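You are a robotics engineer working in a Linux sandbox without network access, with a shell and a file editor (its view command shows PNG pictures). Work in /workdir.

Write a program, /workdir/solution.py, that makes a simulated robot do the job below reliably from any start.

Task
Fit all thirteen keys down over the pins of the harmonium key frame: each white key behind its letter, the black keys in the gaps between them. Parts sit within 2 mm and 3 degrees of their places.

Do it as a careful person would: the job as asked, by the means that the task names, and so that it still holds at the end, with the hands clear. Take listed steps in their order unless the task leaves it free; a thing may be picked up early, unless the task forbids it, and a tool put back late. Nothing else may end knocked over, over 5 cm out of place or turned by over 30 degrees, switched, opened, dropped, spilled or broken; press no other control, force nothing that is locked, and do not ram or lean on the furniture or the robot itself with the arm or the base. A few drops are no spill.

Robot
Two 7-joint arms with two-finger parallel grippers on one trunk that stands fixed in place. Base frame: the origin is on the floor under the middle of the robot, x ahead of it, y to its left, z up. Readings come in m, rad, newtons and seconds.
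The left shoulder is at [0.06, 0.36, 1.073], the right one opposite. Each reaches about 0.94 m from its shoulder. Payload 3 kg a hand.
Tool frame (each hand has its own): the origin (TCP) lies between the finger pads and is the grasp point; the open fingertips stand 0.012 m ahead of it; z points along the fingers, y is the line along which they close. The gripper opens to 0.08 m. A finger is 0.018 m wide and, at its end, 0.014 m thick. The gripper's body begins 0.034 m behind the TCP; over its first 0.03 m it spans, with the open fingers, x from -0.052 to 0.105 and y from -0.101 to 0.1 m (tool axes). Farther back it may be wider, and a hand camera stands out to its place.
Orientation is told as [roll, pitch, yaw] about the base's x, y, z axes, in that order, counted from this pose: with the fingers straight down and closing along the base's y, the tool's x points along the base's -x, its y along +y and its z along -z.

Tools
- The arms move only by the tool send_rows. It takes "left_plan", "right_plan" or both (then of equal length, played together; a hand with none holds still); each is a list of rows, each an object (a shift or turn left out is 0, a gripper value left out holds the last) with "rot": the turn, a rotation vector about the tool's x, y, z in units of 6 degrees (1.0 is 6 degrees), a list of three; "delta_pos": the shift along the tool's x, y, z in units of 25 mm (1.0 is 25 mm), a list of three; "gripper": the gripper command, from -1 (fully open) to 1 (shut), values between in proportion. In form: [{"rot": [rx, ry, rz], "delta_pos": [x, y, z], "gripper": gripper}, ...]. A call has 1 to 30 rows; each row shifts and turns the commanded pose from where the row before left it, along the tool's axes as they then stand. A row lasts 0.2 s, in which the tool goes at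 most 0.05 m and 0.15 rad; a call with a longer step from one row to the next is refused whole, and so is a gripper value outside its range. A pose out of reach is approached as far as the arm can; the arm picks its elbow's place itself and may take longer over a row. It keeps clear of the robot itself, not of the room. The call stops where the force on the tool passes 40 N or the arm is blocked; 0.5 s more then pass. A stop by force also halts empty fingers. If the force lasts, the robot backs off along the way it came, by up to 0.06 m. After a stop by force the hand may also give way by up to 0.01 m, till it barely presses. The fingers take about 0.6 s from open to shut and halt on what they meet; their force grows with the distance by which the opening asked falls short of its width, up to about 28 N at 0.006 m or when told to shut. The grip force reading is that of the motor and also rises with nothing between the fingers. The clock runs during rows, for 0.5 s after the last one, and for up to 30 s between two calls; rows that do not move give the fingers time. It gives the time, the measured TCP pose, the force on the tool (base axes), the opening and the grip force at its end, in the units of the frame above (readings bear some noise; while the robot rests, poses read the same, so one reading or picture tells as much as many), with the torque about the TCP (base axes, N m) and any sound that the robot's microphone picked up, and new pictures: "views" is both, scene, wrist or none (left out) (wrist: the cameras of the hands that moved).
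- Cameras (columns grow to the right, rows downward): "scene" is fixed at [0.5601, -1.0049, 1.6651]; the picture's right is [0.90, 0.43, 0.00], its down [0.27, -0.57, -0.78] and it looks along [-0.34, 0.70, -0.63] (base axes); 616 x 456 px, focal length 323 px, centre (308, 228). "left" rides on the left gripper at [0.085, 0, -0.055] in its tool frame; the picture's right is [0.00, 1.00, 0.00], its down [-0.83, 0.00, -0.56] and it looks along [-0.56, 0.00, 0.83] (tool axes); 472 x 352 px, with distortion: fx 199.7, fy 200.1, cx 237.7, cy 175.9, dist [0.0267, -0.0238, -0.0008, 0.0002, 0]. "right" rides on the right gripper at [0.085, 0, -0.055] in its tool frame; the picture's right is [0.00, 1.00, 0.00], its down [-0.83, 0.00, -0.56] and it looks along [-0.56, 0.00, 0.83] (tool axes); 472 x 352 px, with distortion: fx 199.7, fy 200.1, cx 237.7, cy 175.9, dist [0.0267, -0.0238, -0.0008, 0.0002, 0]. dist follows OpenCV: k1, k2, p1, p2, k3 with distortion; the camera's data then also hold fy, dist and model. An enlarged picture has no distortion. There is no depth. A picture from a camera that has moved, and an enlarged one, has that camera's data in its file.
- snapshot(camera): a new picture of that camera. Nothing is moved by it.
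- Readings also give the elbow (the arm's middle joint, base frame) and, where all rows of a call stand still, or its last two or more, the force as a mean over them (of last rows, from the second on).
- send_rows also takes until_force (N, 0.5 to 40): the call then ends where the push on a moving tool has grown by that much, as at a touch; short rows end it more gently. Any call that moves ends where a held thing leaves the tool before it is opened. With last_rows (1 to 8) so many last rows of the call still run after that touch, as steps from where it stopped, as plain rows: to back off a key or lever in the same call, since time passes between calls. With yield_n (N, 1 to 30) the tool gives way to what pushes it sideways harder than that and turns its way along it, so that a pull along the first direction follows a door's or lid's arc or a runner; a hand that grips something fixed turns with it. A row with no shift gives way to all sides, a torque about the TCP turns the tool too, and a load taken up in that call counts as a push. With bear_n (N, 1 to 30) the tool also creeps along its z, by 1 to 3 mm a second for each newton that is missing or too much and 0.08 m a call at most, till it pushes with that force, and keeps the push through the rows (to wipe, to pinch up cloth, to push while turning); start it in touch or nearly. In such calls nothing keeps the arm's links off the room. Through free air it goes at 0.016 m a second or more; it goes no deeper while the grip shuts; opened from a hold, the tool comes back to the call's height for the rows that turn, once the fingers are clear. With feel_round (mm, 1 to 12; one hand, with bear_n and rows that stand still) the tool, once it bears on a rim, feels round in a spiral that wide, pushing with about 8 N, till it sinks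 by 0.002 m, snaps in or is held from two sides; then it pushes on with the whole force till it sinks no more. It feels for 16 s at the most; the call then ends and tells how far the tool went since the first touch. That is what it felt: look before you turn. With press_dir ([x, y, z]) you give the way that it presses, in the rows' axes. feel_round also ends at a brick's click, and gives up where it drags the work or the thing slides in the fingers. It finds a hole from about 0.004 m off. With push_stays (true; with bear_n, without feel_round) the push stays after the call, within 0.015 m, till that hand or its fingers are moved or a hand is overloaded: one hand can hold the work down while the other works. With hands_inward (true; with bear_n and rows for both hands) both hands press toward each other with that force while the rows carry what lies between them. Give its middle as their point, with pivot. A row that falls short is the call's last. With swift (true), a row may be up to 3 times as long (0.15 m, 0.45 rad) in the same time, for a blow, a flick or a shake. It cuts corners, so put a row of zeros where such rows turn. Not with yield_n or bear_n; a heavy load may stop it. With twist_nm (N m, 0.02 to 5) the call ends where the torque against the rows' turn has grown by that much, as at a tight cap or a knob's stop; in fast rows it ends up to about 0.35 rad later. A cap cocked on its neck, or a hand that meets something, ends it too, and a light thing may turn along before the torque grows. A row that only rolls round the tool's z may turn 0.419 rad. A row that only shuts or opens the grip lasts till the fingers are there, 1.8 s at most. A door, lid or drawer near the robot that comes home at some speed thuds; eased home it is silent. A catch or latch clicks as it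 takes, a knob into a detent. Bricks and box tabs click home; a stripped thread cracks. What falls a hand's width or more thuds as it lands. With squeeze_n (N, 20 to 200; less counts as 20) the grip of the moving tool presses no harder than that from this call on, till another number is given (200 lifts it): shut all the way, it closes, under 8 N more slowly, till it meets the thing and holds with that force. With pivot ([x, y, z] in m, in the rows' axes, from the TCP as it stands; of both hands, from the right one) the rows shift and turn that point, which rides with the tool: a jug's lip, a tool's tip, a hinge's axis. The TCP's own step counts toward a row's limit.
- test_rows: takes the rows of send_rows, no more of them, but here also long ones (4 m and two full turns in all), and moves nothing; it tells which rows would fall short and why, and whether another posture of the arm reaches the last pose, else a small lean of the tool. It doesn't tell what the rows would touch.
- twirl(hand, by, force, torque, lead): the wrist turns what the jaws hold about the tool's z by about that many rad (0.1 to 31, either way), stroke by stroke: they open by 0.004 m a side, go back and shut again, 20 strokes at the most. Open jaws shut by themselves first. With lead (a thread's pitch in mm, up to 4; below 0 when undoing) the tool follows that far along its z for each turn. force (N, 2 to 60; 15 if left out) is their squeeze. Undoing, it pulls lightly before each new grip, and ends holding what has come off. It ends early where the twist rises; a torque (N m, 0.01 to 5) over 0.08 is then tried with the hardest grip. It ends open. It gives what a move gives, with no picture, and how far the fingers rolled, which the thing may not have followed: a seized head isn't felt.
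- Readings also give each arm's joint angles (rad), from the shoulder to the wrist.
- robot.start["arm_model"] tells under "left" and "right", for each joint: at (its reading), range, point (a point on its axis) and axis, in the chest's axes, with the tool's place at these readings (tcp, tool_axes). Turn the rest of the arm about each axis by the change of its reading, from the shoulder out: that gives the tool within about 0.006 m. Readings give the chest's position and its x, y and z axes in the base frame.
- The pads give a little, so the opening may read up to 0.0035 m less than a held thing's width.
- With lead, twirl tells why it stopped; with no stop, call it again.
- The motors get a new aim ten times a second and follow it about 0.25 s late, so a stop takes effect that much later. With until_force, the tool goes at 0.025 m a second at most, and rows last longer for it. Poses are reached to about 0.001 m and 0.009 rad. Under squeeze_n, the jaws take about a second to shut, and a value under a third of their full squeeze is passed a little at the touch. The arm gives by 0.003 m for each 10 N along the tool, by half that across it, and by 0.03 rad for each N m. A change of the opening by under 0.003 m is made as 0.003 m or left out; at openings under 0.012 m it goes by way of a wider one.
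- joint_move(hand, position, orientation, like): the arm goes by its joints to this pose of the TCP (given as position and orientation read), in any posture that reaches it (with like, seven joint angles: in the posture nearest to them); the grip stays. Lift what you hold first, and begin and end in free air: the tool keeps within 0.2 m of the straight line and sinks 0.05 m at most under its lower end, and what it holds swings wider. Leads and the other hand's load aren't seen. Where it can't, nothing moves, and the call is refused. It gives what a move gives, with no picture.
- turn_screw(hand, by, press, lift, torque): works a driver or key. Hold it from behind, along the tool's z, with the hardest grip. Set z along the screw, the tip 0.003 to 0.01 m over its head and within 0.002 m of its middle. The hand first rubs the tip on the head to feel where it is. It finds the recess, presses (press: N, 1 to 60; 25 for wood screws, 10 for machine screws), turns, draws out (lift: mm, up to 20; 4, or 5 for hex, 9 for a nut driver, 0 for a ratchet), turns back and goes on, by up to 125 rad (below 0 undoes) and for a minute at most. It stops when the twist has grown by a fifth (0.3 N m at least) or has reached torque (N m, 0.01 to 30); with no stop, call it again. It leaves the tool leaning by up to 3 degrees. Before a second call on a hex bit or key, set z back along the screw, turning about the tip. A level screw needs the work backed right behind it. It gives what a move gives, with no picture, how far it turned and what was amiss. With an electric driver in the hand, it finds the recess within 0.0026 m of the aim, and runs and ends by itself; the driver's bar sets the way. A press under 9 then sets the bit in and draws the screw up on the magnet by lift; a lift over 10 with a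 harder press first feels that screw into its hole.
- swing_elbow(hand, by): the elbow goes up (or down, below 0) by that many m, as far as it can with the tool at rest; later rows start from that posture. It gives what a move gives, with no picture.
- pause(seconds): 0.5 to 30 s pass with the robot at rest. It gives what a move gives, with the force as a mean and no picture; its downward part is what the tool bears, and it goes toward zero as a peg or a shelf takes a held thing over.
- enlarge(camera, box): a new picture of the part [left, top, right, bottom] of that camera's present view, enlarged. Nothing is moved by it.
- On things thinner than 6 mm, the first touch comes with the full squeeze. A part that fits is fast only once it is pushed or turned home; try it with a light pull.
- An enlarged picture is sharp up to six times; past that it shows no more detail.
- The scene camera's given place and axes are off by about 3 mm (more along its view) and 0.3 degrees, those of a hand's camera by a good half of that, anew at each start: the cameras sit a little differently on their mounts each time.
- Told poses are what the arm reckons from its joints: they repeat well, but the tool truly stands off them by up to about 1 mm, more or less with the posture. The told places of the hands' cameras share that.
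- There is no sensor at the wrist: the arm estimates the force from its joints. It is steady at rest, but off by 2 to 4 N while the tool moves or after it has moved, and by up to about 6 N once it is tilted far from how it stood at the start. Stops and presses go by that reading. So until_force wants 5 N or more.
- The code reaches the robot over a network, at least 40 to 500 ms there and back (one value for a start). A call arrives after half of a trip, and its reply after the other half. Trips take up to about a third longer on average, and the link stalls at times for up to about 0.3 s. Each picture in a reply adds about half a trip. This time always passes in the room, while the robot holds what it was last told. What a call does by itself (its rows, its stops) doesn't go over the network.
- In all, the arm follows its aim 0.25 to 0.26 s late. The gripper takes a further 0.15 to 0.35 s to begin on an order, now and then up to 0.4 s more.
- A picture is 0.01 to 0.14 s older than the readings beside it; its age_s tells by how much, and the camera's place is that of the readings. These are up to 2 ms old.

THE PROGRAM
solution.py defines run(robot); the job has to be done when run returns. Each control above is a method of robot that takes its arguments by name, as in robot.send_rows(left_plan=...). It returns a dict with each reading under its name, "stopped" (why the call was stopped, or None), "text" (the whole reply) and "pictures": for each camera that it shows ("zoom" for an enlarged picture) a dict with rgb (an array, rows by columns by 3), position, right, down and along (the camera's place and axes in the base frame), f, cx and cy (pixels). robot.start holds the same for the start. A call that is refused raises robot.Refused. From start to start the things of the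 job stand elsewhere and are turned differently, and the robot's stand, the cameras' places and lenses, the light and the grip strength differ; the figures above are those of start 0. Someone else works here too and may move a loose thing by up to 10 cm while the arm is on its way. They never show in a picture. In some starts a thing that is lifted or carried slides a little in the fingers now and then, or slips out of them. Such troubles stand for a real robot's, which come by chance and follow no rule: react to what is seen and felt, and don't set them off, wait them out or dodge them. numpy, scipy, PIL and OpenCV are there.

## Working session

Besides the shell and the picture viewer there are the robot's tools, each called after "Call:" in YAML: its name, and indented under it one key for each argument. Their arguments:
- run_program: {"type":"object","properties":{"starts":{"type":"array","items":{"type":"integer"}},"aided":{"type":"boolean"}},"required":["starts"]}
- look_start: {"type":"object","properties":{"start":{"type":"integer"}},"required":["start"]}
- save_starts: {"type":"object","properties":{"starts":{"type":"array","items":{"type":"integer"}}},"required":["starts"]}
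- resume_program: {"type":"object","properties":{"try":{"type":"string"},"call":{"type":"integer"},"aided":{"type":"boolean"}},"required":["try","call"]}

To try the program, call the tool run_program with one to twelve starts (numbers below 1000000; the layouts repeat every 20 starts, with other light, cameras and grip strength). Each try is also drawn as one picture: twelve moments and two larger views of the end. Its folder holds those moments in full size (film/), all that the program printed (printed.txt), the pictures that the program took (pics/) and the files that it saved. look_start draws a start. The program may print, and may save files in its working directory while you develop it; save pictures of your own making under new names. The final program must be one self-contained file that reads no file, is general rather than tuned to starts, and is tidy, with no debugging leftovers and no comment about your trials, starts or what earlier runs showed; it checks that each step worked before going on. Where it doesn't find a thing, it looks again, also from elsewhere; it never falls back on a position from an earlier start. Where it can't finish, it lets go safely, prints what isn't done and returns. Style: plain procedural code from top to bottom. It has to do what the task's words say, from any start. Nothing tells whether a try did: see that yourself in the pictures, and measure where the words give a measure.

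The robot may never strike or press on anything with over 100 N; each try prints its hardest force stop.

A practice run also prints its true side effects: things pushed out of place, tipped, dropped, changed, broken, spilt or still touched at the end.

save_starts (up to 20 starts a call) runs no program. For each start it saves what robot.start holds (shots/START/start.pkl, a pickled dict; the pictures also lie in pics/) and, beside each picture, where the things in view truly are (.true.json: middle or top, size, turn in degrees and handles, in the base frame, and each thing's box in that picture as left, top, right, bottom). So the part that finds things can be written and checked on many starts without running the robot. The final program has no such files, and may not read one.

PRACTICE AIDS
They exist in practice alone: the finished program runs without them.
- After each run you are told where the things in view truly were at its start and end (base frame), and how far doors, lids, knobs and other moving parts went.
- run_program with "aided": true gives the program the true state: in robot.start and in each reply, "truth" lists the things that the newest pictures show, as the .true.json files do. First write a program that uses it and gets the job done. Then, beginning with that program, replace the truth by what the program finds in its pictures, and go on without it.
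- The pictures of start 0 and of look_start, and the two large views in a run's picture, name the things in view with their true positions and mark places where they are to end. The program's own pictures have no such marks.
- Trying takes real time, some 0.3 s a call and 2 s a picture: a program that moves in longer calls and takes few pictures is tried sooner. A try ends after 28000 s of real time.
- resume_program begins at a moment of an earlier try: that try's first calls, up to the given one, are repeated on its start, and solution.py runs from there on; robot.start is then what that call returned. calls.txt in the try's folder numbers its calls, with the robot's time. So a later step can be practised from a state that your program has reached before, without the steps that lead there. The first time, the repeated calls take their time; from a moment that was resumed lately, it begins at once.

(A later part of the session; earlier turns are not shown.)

```bash
cd /workdir && ls && cat src/a_geometry.py
```

```text
ba0.py
base.py
cal.py
cal2.py
collect.py
dev.py
fitlib.py
kin.py
mont.py
pics
proto.py
proto_log.py
runs
shots
showdbg.py
solution.py
src
start0
stats.py
t1.py
t2.py
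t3.py
t4.py
t5.py
t6.py
tap.py
tr.py
v
vis.py
"""Fit the thirteen keys of a harmonium over the pins of its key frame.

The hand cameras find the frame and the keys by matching the edges of their known
shapes.  Each key is gripped by its top, measured in the fingers, lined up with the
frame in the same view, lowered onto its pins and checked.  White keys go in first.

Poses are 4 x 4 matrices in the base frame.  The frame and the keys have x from the
front of the white keys to the back, y toward low C and z up from their underside.
"""
import itertools
from types import SimpleNamespace

import cv2
import numpy as np
from numpy.linalg import inv, norm
from scipy.spatial.transform import Rotation

MM = 0.001

# ---------------------------------------------------------------- the parts, in mm

# Sides of each white key's tail; its head is 22.5 wide and 48 long.
TAILS = {"low C": (-1.75, 11.25), "D": (-7.25, 7.25), "E": (-11.25, 1.75), "F": (-0.75, 11.25),
         "G": (-4.5, 8.25), "A": (-8.25, 4.5), "B": (-11.25, 0.75), "high C": (-11.25, 11.25)}
WHITES = list(TAILS)
# Hue of each letter's dot, in degrees.
HUES = {"low C": 0, "D": 28, "E": 52, "F": 110, "G": 180, "A": 225, "B": 315, "high C": 0}
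# The white keys to either side of each black one.
BLACKS = {"C#": ("low C", "D"), "D#": ("D", "E"), "F#": ("F", "G"), "G#": ("G", "A"), "A#": ("A", "B")}
SLOT_Y = {name: 82.25 - 23.5 * i for i, name in enumerate(WHITES)}
SLOT_Y.update({"C#": 73.25, "D#": 44.25, "F#": 3.75, "G#": -23.5, "A#": -50.75})
FELT_Z = 27.0
DOTS_X, DOTS_Z, DOT_RADIUS = -11.0, 30.75, 8.5
FRAME_BOXES = MM * np.array([[[-20, -109, 0], [194, 109, 27]], [[-20, -109, 0], [-1, 109, 31]],
                             [[0, 95, 0], [194, 109, 40]], [[0, -109, 0], [194, -95, 40]]])
PIN_BOXES = MM * np.array([[[24, -85, 0], [70, 85, 41]], [[174, -85, 0], [178, 90, 53]]])


# ---------------------------------------------------------------- poses

def pose_of(position=(0, 0, 0), rotvec=(0, 0, 0)):
    pose = np.eye(4)
    pose[:3, :3] = Rotation.from_rotvec(rotvec).as_matrix()
    pose[:3, 3] = position
    return pose


def shift(x=0.0, y=0.0, z=0.0):
    return pose_of((x, y, z))


def turn(x=0.0, y=0.0, z=0.0):
    return pose_of(rotvec=(x, y, z))


def twist(pose):
    """A pose as six numbers: its position and its rotation vector."""
    return np.r_[pose[:3, 3], Rotation.from_matrix(pose[:3, :3]).as_rotvec()]


def apply(pose, points):
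    return np.asarray(points) @ pose[:3, :3].T + pose[:3, 3]


def heading(pose):
    return np.arctan2(pose[1, 0], pose[0, 0])


def level_at(pose, point):
    """Upright axes at a point of a thing, with x along the thing's heading."""
    return pose_of(apply(pose, point), (0, 0, heading(pose)))


def raised(pose, height):
    return shift(z=height) @ pose


DOWNWARD = turn(y=np.pi)


# ---------------------------------------------------------------- shapes

def corners(boxes):
    return np.array([point for box in boxes for point in itertools.product(*box.T)])


def key_boxes(kind):
    """A key as boxes: first the head of a white key or the cap of a black one, then the tail."""
    if kind == "black":
        return MM * np.array([[[50, -5.5, 0], [135, 5.5, 31.5]], [[135, -6.1, 0], [190, 6.1, 19]]])
    right, left = TAILS[kind]
    return MM * np.array([[[0, -11.25, 0], [48, 11.25, 20]], [[48, right, 0], [190, left, 20]]])


def key_middle(kind):
    points = corners(key_boxes(kind))
    return (points.min(0) + points.max(0)) / 2


def lying(kind, quarters):
    """The pose of a key that rests on the bench, rolled by quarter turns, about its middle."""
    pose = turn(x=quarters * np.pi / 2)
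    if kind != "black" and quarters % 2:
        overhang = 11.25 + TAILS[kind][0] if quarters == 1 else 11.25 - TAILS[kind][1]
        pose = turn(y=np.arctan2(overhang, 142)) @ pose
    x, y, _ = apply(pose, key_middle(kind))
    return shift(-x, -y, -apply(pose, corners(key_boxes(kind)))[:, 2].min()) @ pose


def hand_boxes(opening):
    """The fingers and the gripper's body as boxes in the tool frame."""
    w = opening / 2 / MM
    finger = np.array([[[-9, w, -8], [9, w + 14, 12]], [[-12, w + 4, -20], [12, w + 30, -8]],
                       [[-13, w + 15, -34], [13, w + 55, -18]]])
    other = finger * [1, -1, 1]
    other[:, :, 1] = other[:, ::-1, 1]
    return MM * np.concatenate([finger, other, [[[-52, -101, -64], [16, 101, -34]]]])


def hidden(points, eye, boxes):
    """Which points have one of the boxes between them and the eye."""
    ray = eye - points
    ray = np.where(np.abs(ray) < 1e-9, 1e-9, ray)
    t = (boxes[None] - points[:, None, None]) / ray[:, None, None]
    enter, leave = t.min(2).max(2), t.max(2).min(2)
    return ((leave > np.maximum(enter, 0) + 0.004) & (enter < 1)).any(1)


# Edges are rows of point, direction and sign.  The sign is 1 where the picture is
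# brighter to the left of the direction, -1 where it is darker and 0 where it may be either.

def line(start, end, sign=0, step=3.0):
    start, end = np.array(start, float), np.array(end, float)
    length = norm(end - start)
    count = max(2, int(length / step))
    margin = min(0.8 / length, 0.3)
    along = np.linspace(margin, 1 - margin, count)[:, None]
    return np.hstack([(start + along * (end - start)) * MM,
                      np.tile((end - start) / length, (count, 1)), np.full((count, 1), sign)])


def circle(middle, radius, sign, count):
    angle = np.arange(count) * 2 * np.pi / count
    outward = np.stack([np.cos(angle), np.sin(angle), 0 * angle], 1)
    return np.hstack([(middle + radius * outward) * MM, np.cross([0, 0, 1], outward), np.full((count, 1), sign)])


def outline(points, eye):
    """The edges that bound a convex solid as the eye sees it."""
    rays = points - eye / MM
    axis = rays.mean(0)
    across = np.linalg.svd(axis[None])[2][1:]
    flat = rays @ across.T / (rays @ axis)[:, None] * norm(axis)
    hull = points[cv2.convexHull(flat.astype(np.float32), returnPoints=False).ravel()]
    return [line(a, b, 0, 3.0 if abs(a[0] - b[0]) > 10 else 1.2) for a, b in zip(hull, np.roll(hull, -1, 0))]


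def head_edges(eye):
    """What all white keys have in common, seen from above."""
    return np.vstack([line((0, 11.25, 20), (0, -11.25, 20), 1, 1.5), line((0, -11.25, 20), (48, -11.25, 20), 1),
                      line((48, 11.25, 20), (0, 11.25, 20), 1), circle((22, 0, 20.1), DOT_RADIUS, -1, 28)])


def key_edges(kind, eye):
    """The edges of a key that show from the eye, which is given in the key's own frame."""
    boxes = key_boxes(kind)
    sight = eye - key_middle(kind)
    from_above = sight[2] > abs(sight[1]) * 0.6
    if kind == "black":
        profile = [(50, 6.1, 0), (135, 6.1, 0), (50, 6.1, 19), (135, 6.1, 19), (54, 5.5, 31.5), (135, 5.5, 31.5)]
        edges = outline(np.array([(x, side * y, z) for x, y, z in profile for side in (-1, 1)]), eye)
        if from_above:
            edges += [line((136, -6.1, 19), (190, -6.1, 19), 1), line((190, 6.1, 19), (136, 6.1, 19), 1),
                      line((190, -6.1, 19), (190, 6.1, 19), 1, 1.2), circle((176, 0, 19), 2, -1, 12)]
        else:
            edges += outline(corners(boxes[1:]) / MM, eye)
        boxes[0, 0, 0] = 54 * MM
    elif from_above:
        right, left = TAILS[kind]
        edges = [head_edges(eye), line((48, right, 20), (171, right, 20), 1), line((171, left, 20), (48, left, 20), 1),
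                 line((135, right, 20), (135, left, 20), 1, 1.0), line((190, right, 18.8), (190, left, 18.8), 1, 1.5),
                 circle((176, (right + left) / 2, 18.8), 2, -1, 10)]
        edges += [line((48, a, 20), (48, b, 20), 1, 1.2) for a, b in ((-11.25, right), (left, 11.25)) if b - a > 2]
        return np.vstack(edges)
    else:
        edges = outline(corners(boxes[:1]) / MM, eye) + outline(corners(boxes[1:]) / MM, eye)
    edges = np.vstack(edges)
    return edges[~hidden(edges[:, :3], eye, boxes)]


def dot_edges(eye):
    return np.vstack([circle((DOTS_X, SLOT_Y[name], DOTS_Z), DOT_RADIUS, 1, 24) for name in WHITES])


def pad_edges(eye):
    """The finger pads as the hand's camera sees them when they are fully open."""
    return np.vstack([edge for side in (-1, 1) for edge in (
        line((10.2, side * 48, -7.1), (10.2, side * 48, 6.3), -side, 0.8),
        line((10.2, side * 40, -7.1), (10.2, side * 48, -7.1), -side, 0.6),
        line((10.2, side * 41, 7.3), (10.2, side * 52, 7.3), 0, 1.5),
        line((9.2, side * 46.7, -7.1), (-6.8, side * 47.3, -7.1), 0, 1.5))])
```

```bash
cd /workdir && cat src/b_vision.py && cat src/c_detect.py
```

```text
# ---------------------------------------------------------------- matching shapes to pictures

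def camera_pose(picture):
    u, _, v = np.linalg.svd(np.stack([picture["right"], picture["down"], picture["along"]], 1))
    pose = shift(*picture["position"])
    pose[:3, :3] = u @ v
    return pose


def make_view(picture, correction, screens):
    """A picture with its camera; screens are the (pose, boxes) that may hide things in it."""
    return SimpleNamespace(pose=camera_pose(picture) @ correction, rgb=picture["rgb"].astype(np.float32),
                           focal=np.array([picture["f"], picture.get("fy", picture["f"])]),
                           centre=np.array([picture["cx"], picture["cy"]]), dist=picture.get("dist"),
                           screens=screens)


def project(view, points):
    local = apply(inv(view.pose), points)
    depth = np.maximum(local[..., 2], 1e-3)
    x, y = local[..., 0] / depth, local[..., 1] / depth
    if view.dist is not None:
        k1, k2, p1, p2, k3 = view.dist
        r2 = np.minimum(x * x + y * y, 2.6)
        gain = 1 + r2 * (k1 + r2 * (k2 + r2 * k3))
        x, y = (x * gain + 2 * p1 * x * y + p2 * (r2 + 2 * x * x),
                y * gain + p1 * (r2 + 2 * y * y) + 2 * p2 * x * y)
    return np.stack([x, y], -1) * view.focal + view.centre


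def sample(image, pixels):
    flat = pixels.astype(np.float32).reshape(len(pixels), -1, 2)
    values = cv2.remap(image, flat[..., 0], flat[..., 1], cv2.INTER_LINEAR, borderMode=cv2.BORDER_REPLICATE)
    return values.reshape(pixels.shape[:-1] + image.shape[2:])


def in_sight(view, points, screens=()):
    pixels = project(view, points)
    seen = ((pixels > 3) & (pixels < np.array(view.rgb.shape[1::-1]) - 4)).all(1)
    for pose, boxes in [*view.screens, *screens]:
        seen &= ~hidden(apply(inv(pose), points), apply(inv(pose), view.pose[:3, 3]), boxes)
    return seen


def expected_edges(view, edges_of, pose, screens):
    """A shape's edges in a view: own points, pixels, normals, signs and pixels per metre."""
    eye = view.pose[:3, 3]
    edges = edges_of(apply(inv(pose), eye))
    edges = edges[in_sight(view, apply(pose, edges[:, :3]), screens)]
    points = apply(pose, edges[:, :3])
    pixels = project(view, points)
    along = project(view, apply(pose, edges[:, :3] + 1e-4 * edges[:, 3:6])) - pixels
    along /= norm(along, axis=1)[:, None] + 1e-12
    normals = np.stack([-along[:, 1], along[:, 0]], 1)
    scale = view.focal[0] / ((points - eye) @ view.pose[:3, 2])
    return edges[:, :3], pixels, normals, edges[:, 6], scale


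def nearest_edges(view, pixels, normals, signs, reach):
    """How far along each normal the picture has its edge, in pixels, and whether it has one."""
    steps = np.arange(-np.ceil(reach.max()) - 2.5, np.ceil(reach.max()) + 2.6, 0.5)
    aside = np.array([-1.0, 0, 1])[:, None] * (normals[:, ::-1] * [1, -1])[:, None, None]
    profile = sample(view.rgb, pixels[:, None, None] + steps[:, None, None] * normals[:, None, None] + aside).mean(2)
    taps = np.arange(-4, 5) * 0.5
    kernel = taps * np.exp(-taps ** 2 / 1.28)
    slope = np.lib.stride_tricks.sliding_window_view(profile, 9, axis=1) @ (kernel / (kernel @ taps))
    strength = norm(slope, axis=2) * (slope.sum(2) * signs[:, None] <= 0)
    before, here, after, steps = strength[:, :-2], strength[:, 1:-1], strength[:, 2:], steps[5:-5]
    peaks = (here >= before) & (here > after) & (here > 4) & (np.abs(steps) <= reach[:, None])
    score = peaks * np.sqrt(here) * np.exp(-(steps / reach[:, None]) ** 2)
    best = np.arange(len(pixels)), score.argmax(1)
    bend = np.minimum(before[best] - 2 * here[best] + after[best], -1e-6)
    return steps[best[1]] + 0.25 * (before[best] - after[best]) / bend, peaks.any(1)


def fit(views, edges_of, pose, pivot, spread, screens=(), reaches=(2.5, 1.5, 1.0, 0.8)):
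    """Move a shape about the pivot's axes till its edges lie on those of the pictures.

    spread tells how far each of the six ways may plausibly be off, reaches how far to
    look in each round, in mm.  Gives the pose and the share of the edges that match.
    """
    def moved(motion):
        return pivot @ pose_of(motion[:3], motion[3:]) @ inv(pivot) @ pose

    def misses(motion):
        at = moved(motion)
        return np.concatenate([((project(view, apply(at, points)) - pixels) * normals).sum(1) / unit
                               for view, points, pixels, normals, unit in matches])

    motion, stiffness = np.zeros(6), 1 / np.square(spread)
    for reach in reaches:
        matches, expected = [], 0
        for view in views:
            points, pixels, normals, signs, scale = expected_edges(view, edges_of, moved(motion), screens)
            if len(points):
                offsets, found = nearest_edges(view, pixels, normals, signs, np.clip(reach * MM * scale, 2, 20))
                matches.append((view, points[found], (pixels + normals * offsets[:, None])[found], normals[found],
                                np.maximum(1, 0.35 * MM * scale[found])))
                expected += len(points)
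        if sum(len(match[1]) for match in matches) < 12:
            return pose, 0.0
        miss = misses(motion)
        slopes = np.stack([(misses(motion + nudge) - miss) / 1e-5 for nudge in np.eye(6) * 1e-5], 1)
        step = np.zeros(6)
        for tolerance in (3 * reach, 1.5 * reach, reach, 0.7):
            weight = 1 / (1 + ((miss + slopes @ step) / tolerance) ** 2) ** 2
            step = -np.linalg.solve(slopes.T @ (slopes * weight[:, None]) + np.diag(stiffness),
                                    slopes.T @ (weight * miss) + stiffness * motion)
        motion = motion + step
    return moved(motion), float((np.abs(misses(motion)) < 1).sum() / expected)


def search(view, edges_of, pose, pivot, spans, step=1.5 * MM, screens=()):
    """Try a shape on a grid of poses within the six spans; gives the best and its score."""
    points, _, normals, signs, scale = expected_edges(view, edges_of, pose, screens)
    if len(points) < 12:
        return pose, 0.0
    axes = [np.arange(-(span // size), span // size + 1) * size for span, size in zip(spans, [step] * 3 + [step / 0.08] * 3)]
    shifts = np.array(list(itertools.product(*axes[:3]))) @ pivot[:3, :3].T
    probe = normals * (0.7 * step * scale + 0.8)[:, None]
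    image = cv2.GaussianBlur(view.rgb, (0, 0), 0.4 + 0.3 * step * np.median(scale))
    best = pose, 0.0
    for rotvec in itertools.product(*axes[3:]):
        turned = pivot @ turn(*rotvec) @ inv(pivot) @ pose
        pixels = project(view, apply(turned, points) + shifts[:, None])
        change = sample(image, pixels + probe) - sample(image, pixels - probe)
        contrast = norm(change, axis=2) * (change.sum(2) * signs <= 0)
        score = (contrast / (contrast + 30)).mean(1)
        if score.max() > best[1]:
            best = shift(*shifts[score.argmax()]) @ turned, score.max()
    return best


# ---------------------------------------------------------------- spotting things in one picture

def overhead(view, height, cell=2 * MM, half=0.26):
    """The view redrawn on a level plane: picture, what of it is seen, and each cell's place."""
    middle = view.pose[:2, 3] + 0.28 * view.pose[:2, 2]
    ticks = np.arange(-half, half, cell)
    places = np.stack(np.meshgrid(middle[0] + ticks, middle[1] + ticks, [height], indexing="ij"), -1)[:, :, 0]
    seen = in_sight(view, places[::2, ::2].reshape(-1, 3)).reshape(len(ticks[::2]), -1).astype(np.uint8)
    return sample(view.rgb, project(view, places)), cv2.resize(seen, places.shape[:2]), places


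def chroma(rgb):
    """Colours as complex numbers: the angle is the hue, the size the saturation."""
    red, green, blue = np.moveaxis(rgb, -1, 0)
    return (red - (green + blue) / 2 + 0.866j * (green - blue)) / (rgb.max(-1) + 10)


def spot_frame(view):
    """Where the row of coloured dots on dark wood puts the frame, or None."""
    eye = view.pose[:3, 3]
    image, _, places = overhead(view, eye[2] - 0.28, 1.5 * MM)
    value = cv2.GaussianBlur(image.max(2), (0, 0), 0.8)
    spots = []
    for level in range(60, 250, 25):
        _, _, stats, middles = cv2.connectedComponentsWithStats((value > level).astype(np.uint8))
        wide, high, area = stats[:, 2:].T
        for spot in middles[(area > 25) & (area < 400) & (area > 0.4 * np.maximum(wide, high) ** 2)]:
            if all(norm(spot - other) > 3 for other in spots):
                spots.append(spot)
    pairs = np.array([pair for pair in itertools.permutations(spots, 2) if 65 < norm(pair[0] - pair[1]) < 190])
    if not len(pairs):
        return None
    first, pitch = pairs[:, :1], (pairs[:, 1:] - pairs[:, :1]) / 7
    middles = first + np.arange(8)[:, None] * pitch
    rims = 0.28 * np.array([pitch, -pitch, pitch[..., ::-1] * [1, -1], pitch[..., ::-1] * [-1, 1]])
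    dots = np.mean([sample(image, middles + rim) for rim in rims], 0)
    gaps = sample(image, middles[:, :7] + pitch / 2)
    seen, wanted = chroma(dots), np.exp(1j * np.radians([HUES[name] for name in WHITES]))
    seen, wanted = seen - seen.mean(1, keepdims=True), wanted - wanted.mean()
    score = (seen @ wanted.conj()).real / (norm(seen, axis=1) * norm(wanted) + 0.2)
    score *= np.median(gaps.max(2), 1) < 0.85 * np.median(dots.max(2), 1)
    if score.max() < 0.7:
        return None
    low, high = places[0, 0] + np.c_[pairs[score.argmax(), :, ::-1] * 1.5 * MM, [0, 0]]
    low, high = eye + (np.array([low, high]) - eye) * 2 * SLOT_Y["low C"] * MM / norm(low - high)
    yaw = np.arctan2(high[0] - low[0], low[1] - high[1])
    return pose_of((low + high) / 2, (0, 0, yaw)) @ shift(-DOTS_X * MM, 0, -DOTS_Z * MM)


def spot_bars(view, bench):
    """Pale and dark bars of a key's size, the clearest first: (dark, pose on the bench)."""
    image, seen, places = overhead(view, bench + 0.018)
    size = len(image)
    found = []
    for dark, channel, flank, stretch in ((False, 2, 9, 15), (True, 0, 11, 11)):
        tone = np.log(image[..., channel] + 20) * (-1 if dark else 1)
        for degrees in range(0, 180, 5):
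            warp = cv2.getRotationMatrix2D((size / 2, size / 2), -degrees, 1)
            strips = cv2.blur(cv2.warpAffine(tone, warp, (size, size)), (3, stretch))
            valid = cv2.erode(cv2.warpAffine(seen, warp, (size, size)), np.ones((3 * stretch, 2 * flank + 1)),
                              borderValue=0)
            ridge = strips - np.maximum(np.roll(strips, flank, 1), np.roll(strips, -flank, 1))
            score = np.minimum.reduce([np.roll(ridge, k * stretch, 0) for k in (-1, 0, 1)]) * valid
            for row, column in np.argwhere((score > 0.12) & (score == cv2.dilate(score, np.ones((31, 9))))):
                x, y = cv2.invertAffineTransform(warp) @ (column, row, 1)
                place = places[0, 0] + (y * 2 * MM, x * 2 * MM, -0.018)
                found.append((score[row, column], dark, pose_of(place, (0, 0, np.radians(degrees)))))
    bars = []
    for _, dark, pose in sorted(found, key=lambda item: -item[0]):
        if not any(dark == other and (np.abs(apply(inv(at), pose[:3, 3])[:2]) < (0.11, 0.016)).all() for other, at in bars):
            bars.append((dark, pose)); SC.append(_)
    return bars


def hue_error(view, kind, pose):
    """How far the dot on a white key is from its letter's colour, from 0 to 1."""
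    dot = np.median(sample(view.rgb, project(view, apply(pose, circle((22, 0, 20), 7.3, 0, 16)[:, :3]))), 0)
    ivory = np.median(sample(view.rgb, project(view, apply(pose, circle((39, 0, 20), 5, 0, 16)[:, :3]))), 0)
    colour = chroma(dot * ivory.max() / (ivory + 1))
    if abs(colour) < 0.04:
        return 1.0
    return abs(np.angle(colour * np.exp(-1j * np.radians(HUES[kind])))) / np.pi


def fit_resting(views, kind, pose, screens=(), reaches=(2.5, 1.5, 1.0, 0.8)):
    """Fit a key that rests on the bench."""
    return fit(views, lambda eye: key_edges(kind, eye), pose, level_at(pose, key_middle(kind)),
               (0.01, 0.01, 0.001, 0.003, 0.003, 0.05), screens, reaches)


def name_bar(view, dark, bar, toppled):
    """The key that best explains a bar, as (quality, kind, pose); toppled is what may lie on its side."""
    guesses = []
    for flip in (0, np.pi):
        place = bar @ turn(z=flip)
        if not dark:
            head, _ = search(view, head_edges, place @ shift(-0.1), place, (0.075, 0.006, 0, 0, 0, 0.06), 2 * MM)
            head, quality = fit([view], head_edges, head, head, (0.01, 0.01, 0.001, 0.003, 0.003, 0.1))
            for kind in WHITES if quality > 0.5 else ():
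                pose, quality = fit_resting([view], kind, head)
                guesses.append((quality - 0.5 * max(0.0, hue_error(view, kind, pose) - 0.15), kind, pose))
        for kind in ["black"] if dark else [kind for kind in toppled if kind != "black"]:
            for quarters in [0] * dark + [1, 2, 3] * (kind in toppled):
                pose, _ = search(view, lambda eye: key_edges(kind, eye), place @ shift(0.025 * dark) @ lying(kind, quarters),
                                 place, (0.02 if dark else 0.06, 0.008, 0, 0, 0, 0.06), 2 * MM)
                pose, quality = fit_resting([view], kind, pose)
                guesses.append((quality, kind, pose))
    return max(guesses, key=lambda guess: guess[0], default=(0.0, None, bar))
```

```bash
cd /workdir && cat dev.py tap.py tr.py t4.py t5.py t6.py
```

```text
import glob,os
os.chdir('/workdir')
exec(''.join(open(f).read() for f in sorted(glob.glob('/workdir/src/*.py'))))
from tr import load,pic
from mont import mont
np.set_printoptions(precision=2,suppress=True,linewidth=200)
def tool_of(r,h):
    T=shift(*r[h+'_position']); T[:3,:3]=Rotation.from_euler('xyz',r[h+'_orientation']).as_matrix()@DOWNWARD[:3,:3]; return T
def draw(view,edges_of,pose,screens=(),sc=1.0,im=None):
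    if im is None: im=cv2.resize(view.rgb[...,::-1].astype(np.uint8),None,fx=sc,fy=sc,interpolation=cv2.INTER_CUBIC)
    P,uv,n,sg,scale=expected_edges(view,edges_of,pose,screens)
    if len(P):
        off,ok=nearest_edges(view,uv,n,sg,np.clip(0.8*MM*scale,2,20)); good=ok&(np.abs(off)<np.maximum(1,0.35*MM*scale))
        for a,g,o in zip(uv,good,ok): cv2.circle(im,tuple(np.round(((a+.5)*sc-.5)*16).astype(int)),14,(0,200,0) if g else (0,0,255) if o else (255,0,255),-1,cv2.LINE_AA,4)
    return im
def truth_pose(t):
    dx=0.0865 if 'frame' in t['name'] else 0.120 if 'black' in t['name'] else 0.0945
    return pose_of([*t['centre'][:2],0.8],[0,0,np.radians(t['yaw']+90)])@shift(-dx)
def kind_of(t):
    n=t['name']
    if n=='black key': return 'black'
    if n.startswith('white ') and n.endswith(' key'):
        n=n[6:-4]; return n[:-1]+n[-1].upper()


# ---- development recorder ----
import pickle as _pickle, builtins as _builtins, time as _time, traceback as _traceback
_LOG = open('log.txt', 'w')
_TRACE = []
def print(*a):
    _LOG.write(' '.join(map(str, a)) + '\n'); _LOG.flush()
    _TRACE.append(dict(note=' '.join(map(str, a))))
def _keep(name, kw, r):
    d = {k: v for k, v in r.items() if k != 'pictures'}
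    d['pictures'] = {c: {**p, 'rgb': cv2.imencode('.png', np.ascontiguousarray(p['rgb']))[1]} for c, p in (r.get('pictures') or {}).items()}
    _TRACE.append(dict(call=name, kw=kw, reply=d))
class _Tap:
    def __init__(self, robot):
        self._r = robot; self.Refused = robot.Refused; self.start = robot.start; _keep('start', {}, robot.start)
    def __getattr__(self, name):
        def f(**kw):
            r = getattr(self._r, name)(**kw); _keep(name, kw, r); return r
        return f
_run = run
def run(robot):
    try:
        _run(_Tap(robot))
    except Exception:
        print(_traceback.format_exc()); _builtins.print(_traceback.format_exc()[-600:])
    finally:
        _pickle.dump(_TRACE, open('trace.pkl', 'wb'))
import sys,pickle,cv2,numpy as np
from mont import mont
def load(run):
    T=pickle.load(open('runs/%s/trace.pkl'%run,'rb'))
    for e in T:
        if 'reply' in e:
            for p in e['reply']['pictures'].values(): p['png']=p['rgb']
    return T
def pic(p):
    if p['rgb'].ndim!=3: p['rgb']=cv2.imdecode(p['png'],1)
    return p
def moves(T,thr=0.006):
    seen=[]
    for i,e in enumerate(T):
        for t in (e.get('reply',{}).get('truth') or []):
            if 'size' not in t or not ('key' in t['name'] or 'lighter' in t['name'] or 'jug' in t['name']) or 'typew' in t['name']: continue
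            c=np.array(t['centre'])
            if not any(n==t['name'] and np.abs(c-a).max()<thr and abs(tl-t.get('tilt',0))<3 for n,a,tl in seen):
                seen.append((t['name'],c,t.get('tilt',0))); yield i,t
if __name__=='__main__':
    T=load(sys.argv[1]); pat=sys.argv[2]; b,a=int(sys.argv[3]),int(sys.argv[4])
    i0=[i for i,e in enumerate(T) if pat in e.get('note','')][int(sys.argv[5]) if len(sys.argv)>5 else 0]
    M={}
    for i,t in moves(T,0.003): M.setdefault(i,[]).append(t)
    ims=[];lab=[]
    for i in range(max(0,i0-b),min(len(T),i0+a)):
        e=T[i]
        if 'note' in e: print(i,e['note'][:150].replace('the force on the tool changed by as much as was asked; the commanded pose now lies on the','force'))
        else:
            r=e['reply']; h='left' if 'left_plan' in e['kw'] else 'right'
            if e['call']=='send_rows': print(i,'   t',r.get('time'),r.get(h+'_position'),r.get(h+'_width'),[l for l in r['text'].split('\n') if 'sound' in l or 'hear' in l or 'thud' in l])
            for t in M.get(i,[]): print('        TRUTH',t['name'],t['centre'],t['yaw'],t.get('tilt'))
            for c,p in r['pictures'].items():
                if c!='zoom' or len(sys.argv)>6: ims.append(pic(p)['rgb'][...,::-1].copy()); lab.append(i)
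    if ims: mont(ims[-12:],4 if len(ims)>6 else 3,1,'v/a.png',lab[-12:])
from dev import *
import sys,time
def views(s):
    T=load('009_start%d'%s)
    for i in [i for i,e in enumerate(T) if e.get('note','').startswith('survey')]:
        h=T[i]['note'].split()[1]; r=T[i+1]['reply']; scr=[(tool_of(r,h),hand_boxes(r[h+'_width']))]
        yield T[i]['note'],make_view(pic(r['pictures'][h]),np.eye(4),scr),make_view(pic(T[i+2]['reply']['pictures']['zoom']),np.eye(4),scr),r['truth']
if __name__=='__main__':
  ims=[]
  for s in map(int,sys.argv[1:]):
    for note,v,z,tr in views(s):
        t0=time.time(); F=spot_frame(v); t1=time.time(); B=spot_bars(v,0.8); t2=time.time()
        out=''
        ft=[t for t in tr if 'key frame' in t['name']]
        if F is not None:
            F2,q=fit([v],dot_edges,F,F@shift(-.011,0,.03),(.005,.005,.01,.002,.002,.05))
            out='frame %s %s q%.2f'%(twist(inv(truth_pose(ft[0]))@F)[[0,1,2,5]]*1000,twist(inv(truth_pose(ft[0]))@F2)[[0,1,2,5]]*1000,q) if ft else 'FALSE frame %.2f'%q
        im=cv2.resize(v.rgb[...,::-1].astype(np.uint8),None,fx=1,fy=1)
        for dark,P in B:
            uv=project(v,apply(P,[[-.04,0,.018],[.04,0,.018]])).astype(int); cv2.line(im,tuple(uv[0]),tuple(uv[1]),(0,255,0) if dark else (255,0,0),1)
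        ims.append(im); print(s,note,out,len(B),'%.2f %.2f'%(t1-t0,t2-t1))
  mont(ims[:16],4,1,'v/a.png')
import dev; dev.SC=[]
from t4 import *
import pickle
R=[]
for s in map(int,sys.argv[2:]):
    for note,v,z,tr in views(s):
        dev.SC.clear(); B=spot_bars(v,0.8)
        keys=[(kind_of(t),truth_pose(t)) for t in tr if kind_of(t)]
        hit=set()
        for (dark,P),sc in zip(B,dev.SC):
            if abs(P[1,3]-v.pose[1,3])>0.15: continue
            m=[(k,K) for k,K in keys if (k=='black')==dark and abs(apply(inv(K),P[:3,3])[1])<0.012 and 20<apply(inv(K),P[:3,3])[0]*1000<170 and abs(np.sin(heading(K)-heading(P)))<0.15]
            t0=time.time(); q,k,K=name_bar(v,dark,P,[]); t=time.time()-t0
            e=np.inf
            for kk,KK in keys:
                if kk==k and abs(heading(inv(KK)@K))<0.05: e=min(e,norm(twist(inv(KK)@K)[:2]))
            R.append((s,note,dark,sc,bool(m),q,k,m[0][0] if m else None,e,t))
            if m: hit.add(id(m[0][1]))
        for k,K in keys:
            c=apply(K,key_middle(k))
            if abs(c[1]-v.pose[1,3])<0.11 and id(K) not in hit: print('missed bar',s,note,k,c)
pickle.dump(R,open('v/r%s.pkl'%sys.argv[1],'wb'))
import pickle,numpy as np
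R=pickle.load(open('v/r0.pkl','rb'))+pickle.load(open('v/r1.pkl','rb'))
np.set_printoptions(precision=2,suppress=True)
for dark in (False,True):
    T=[r for r in R if r[2]==dark and r[4]]; F=[r for r in R if r[2]==dark and not r[4] and r[8]>0.01]
    pc=lambda L,i:np.percentile([r[i] for r in L],[0,2,10,50,90,98,100])
    print('dark',dark,len(T),len(F),'time',np.mean([r[9] for r in T]),np.mean([r[9] for r in F]))
    print(' bar score true',pc(T,3),'false',pc(F,3)); print(' q true',pc(T,5),'false',pc(F,5))
    W=[r for r in T if r[8]>0.008]; print(' wrong',len(W))
    for r in W[:12]: print('   ',r[0],r[1],'%.2f q%.2f'%(r[3],r[5]),r[6],r[7],'%.3f'%r[8])
```

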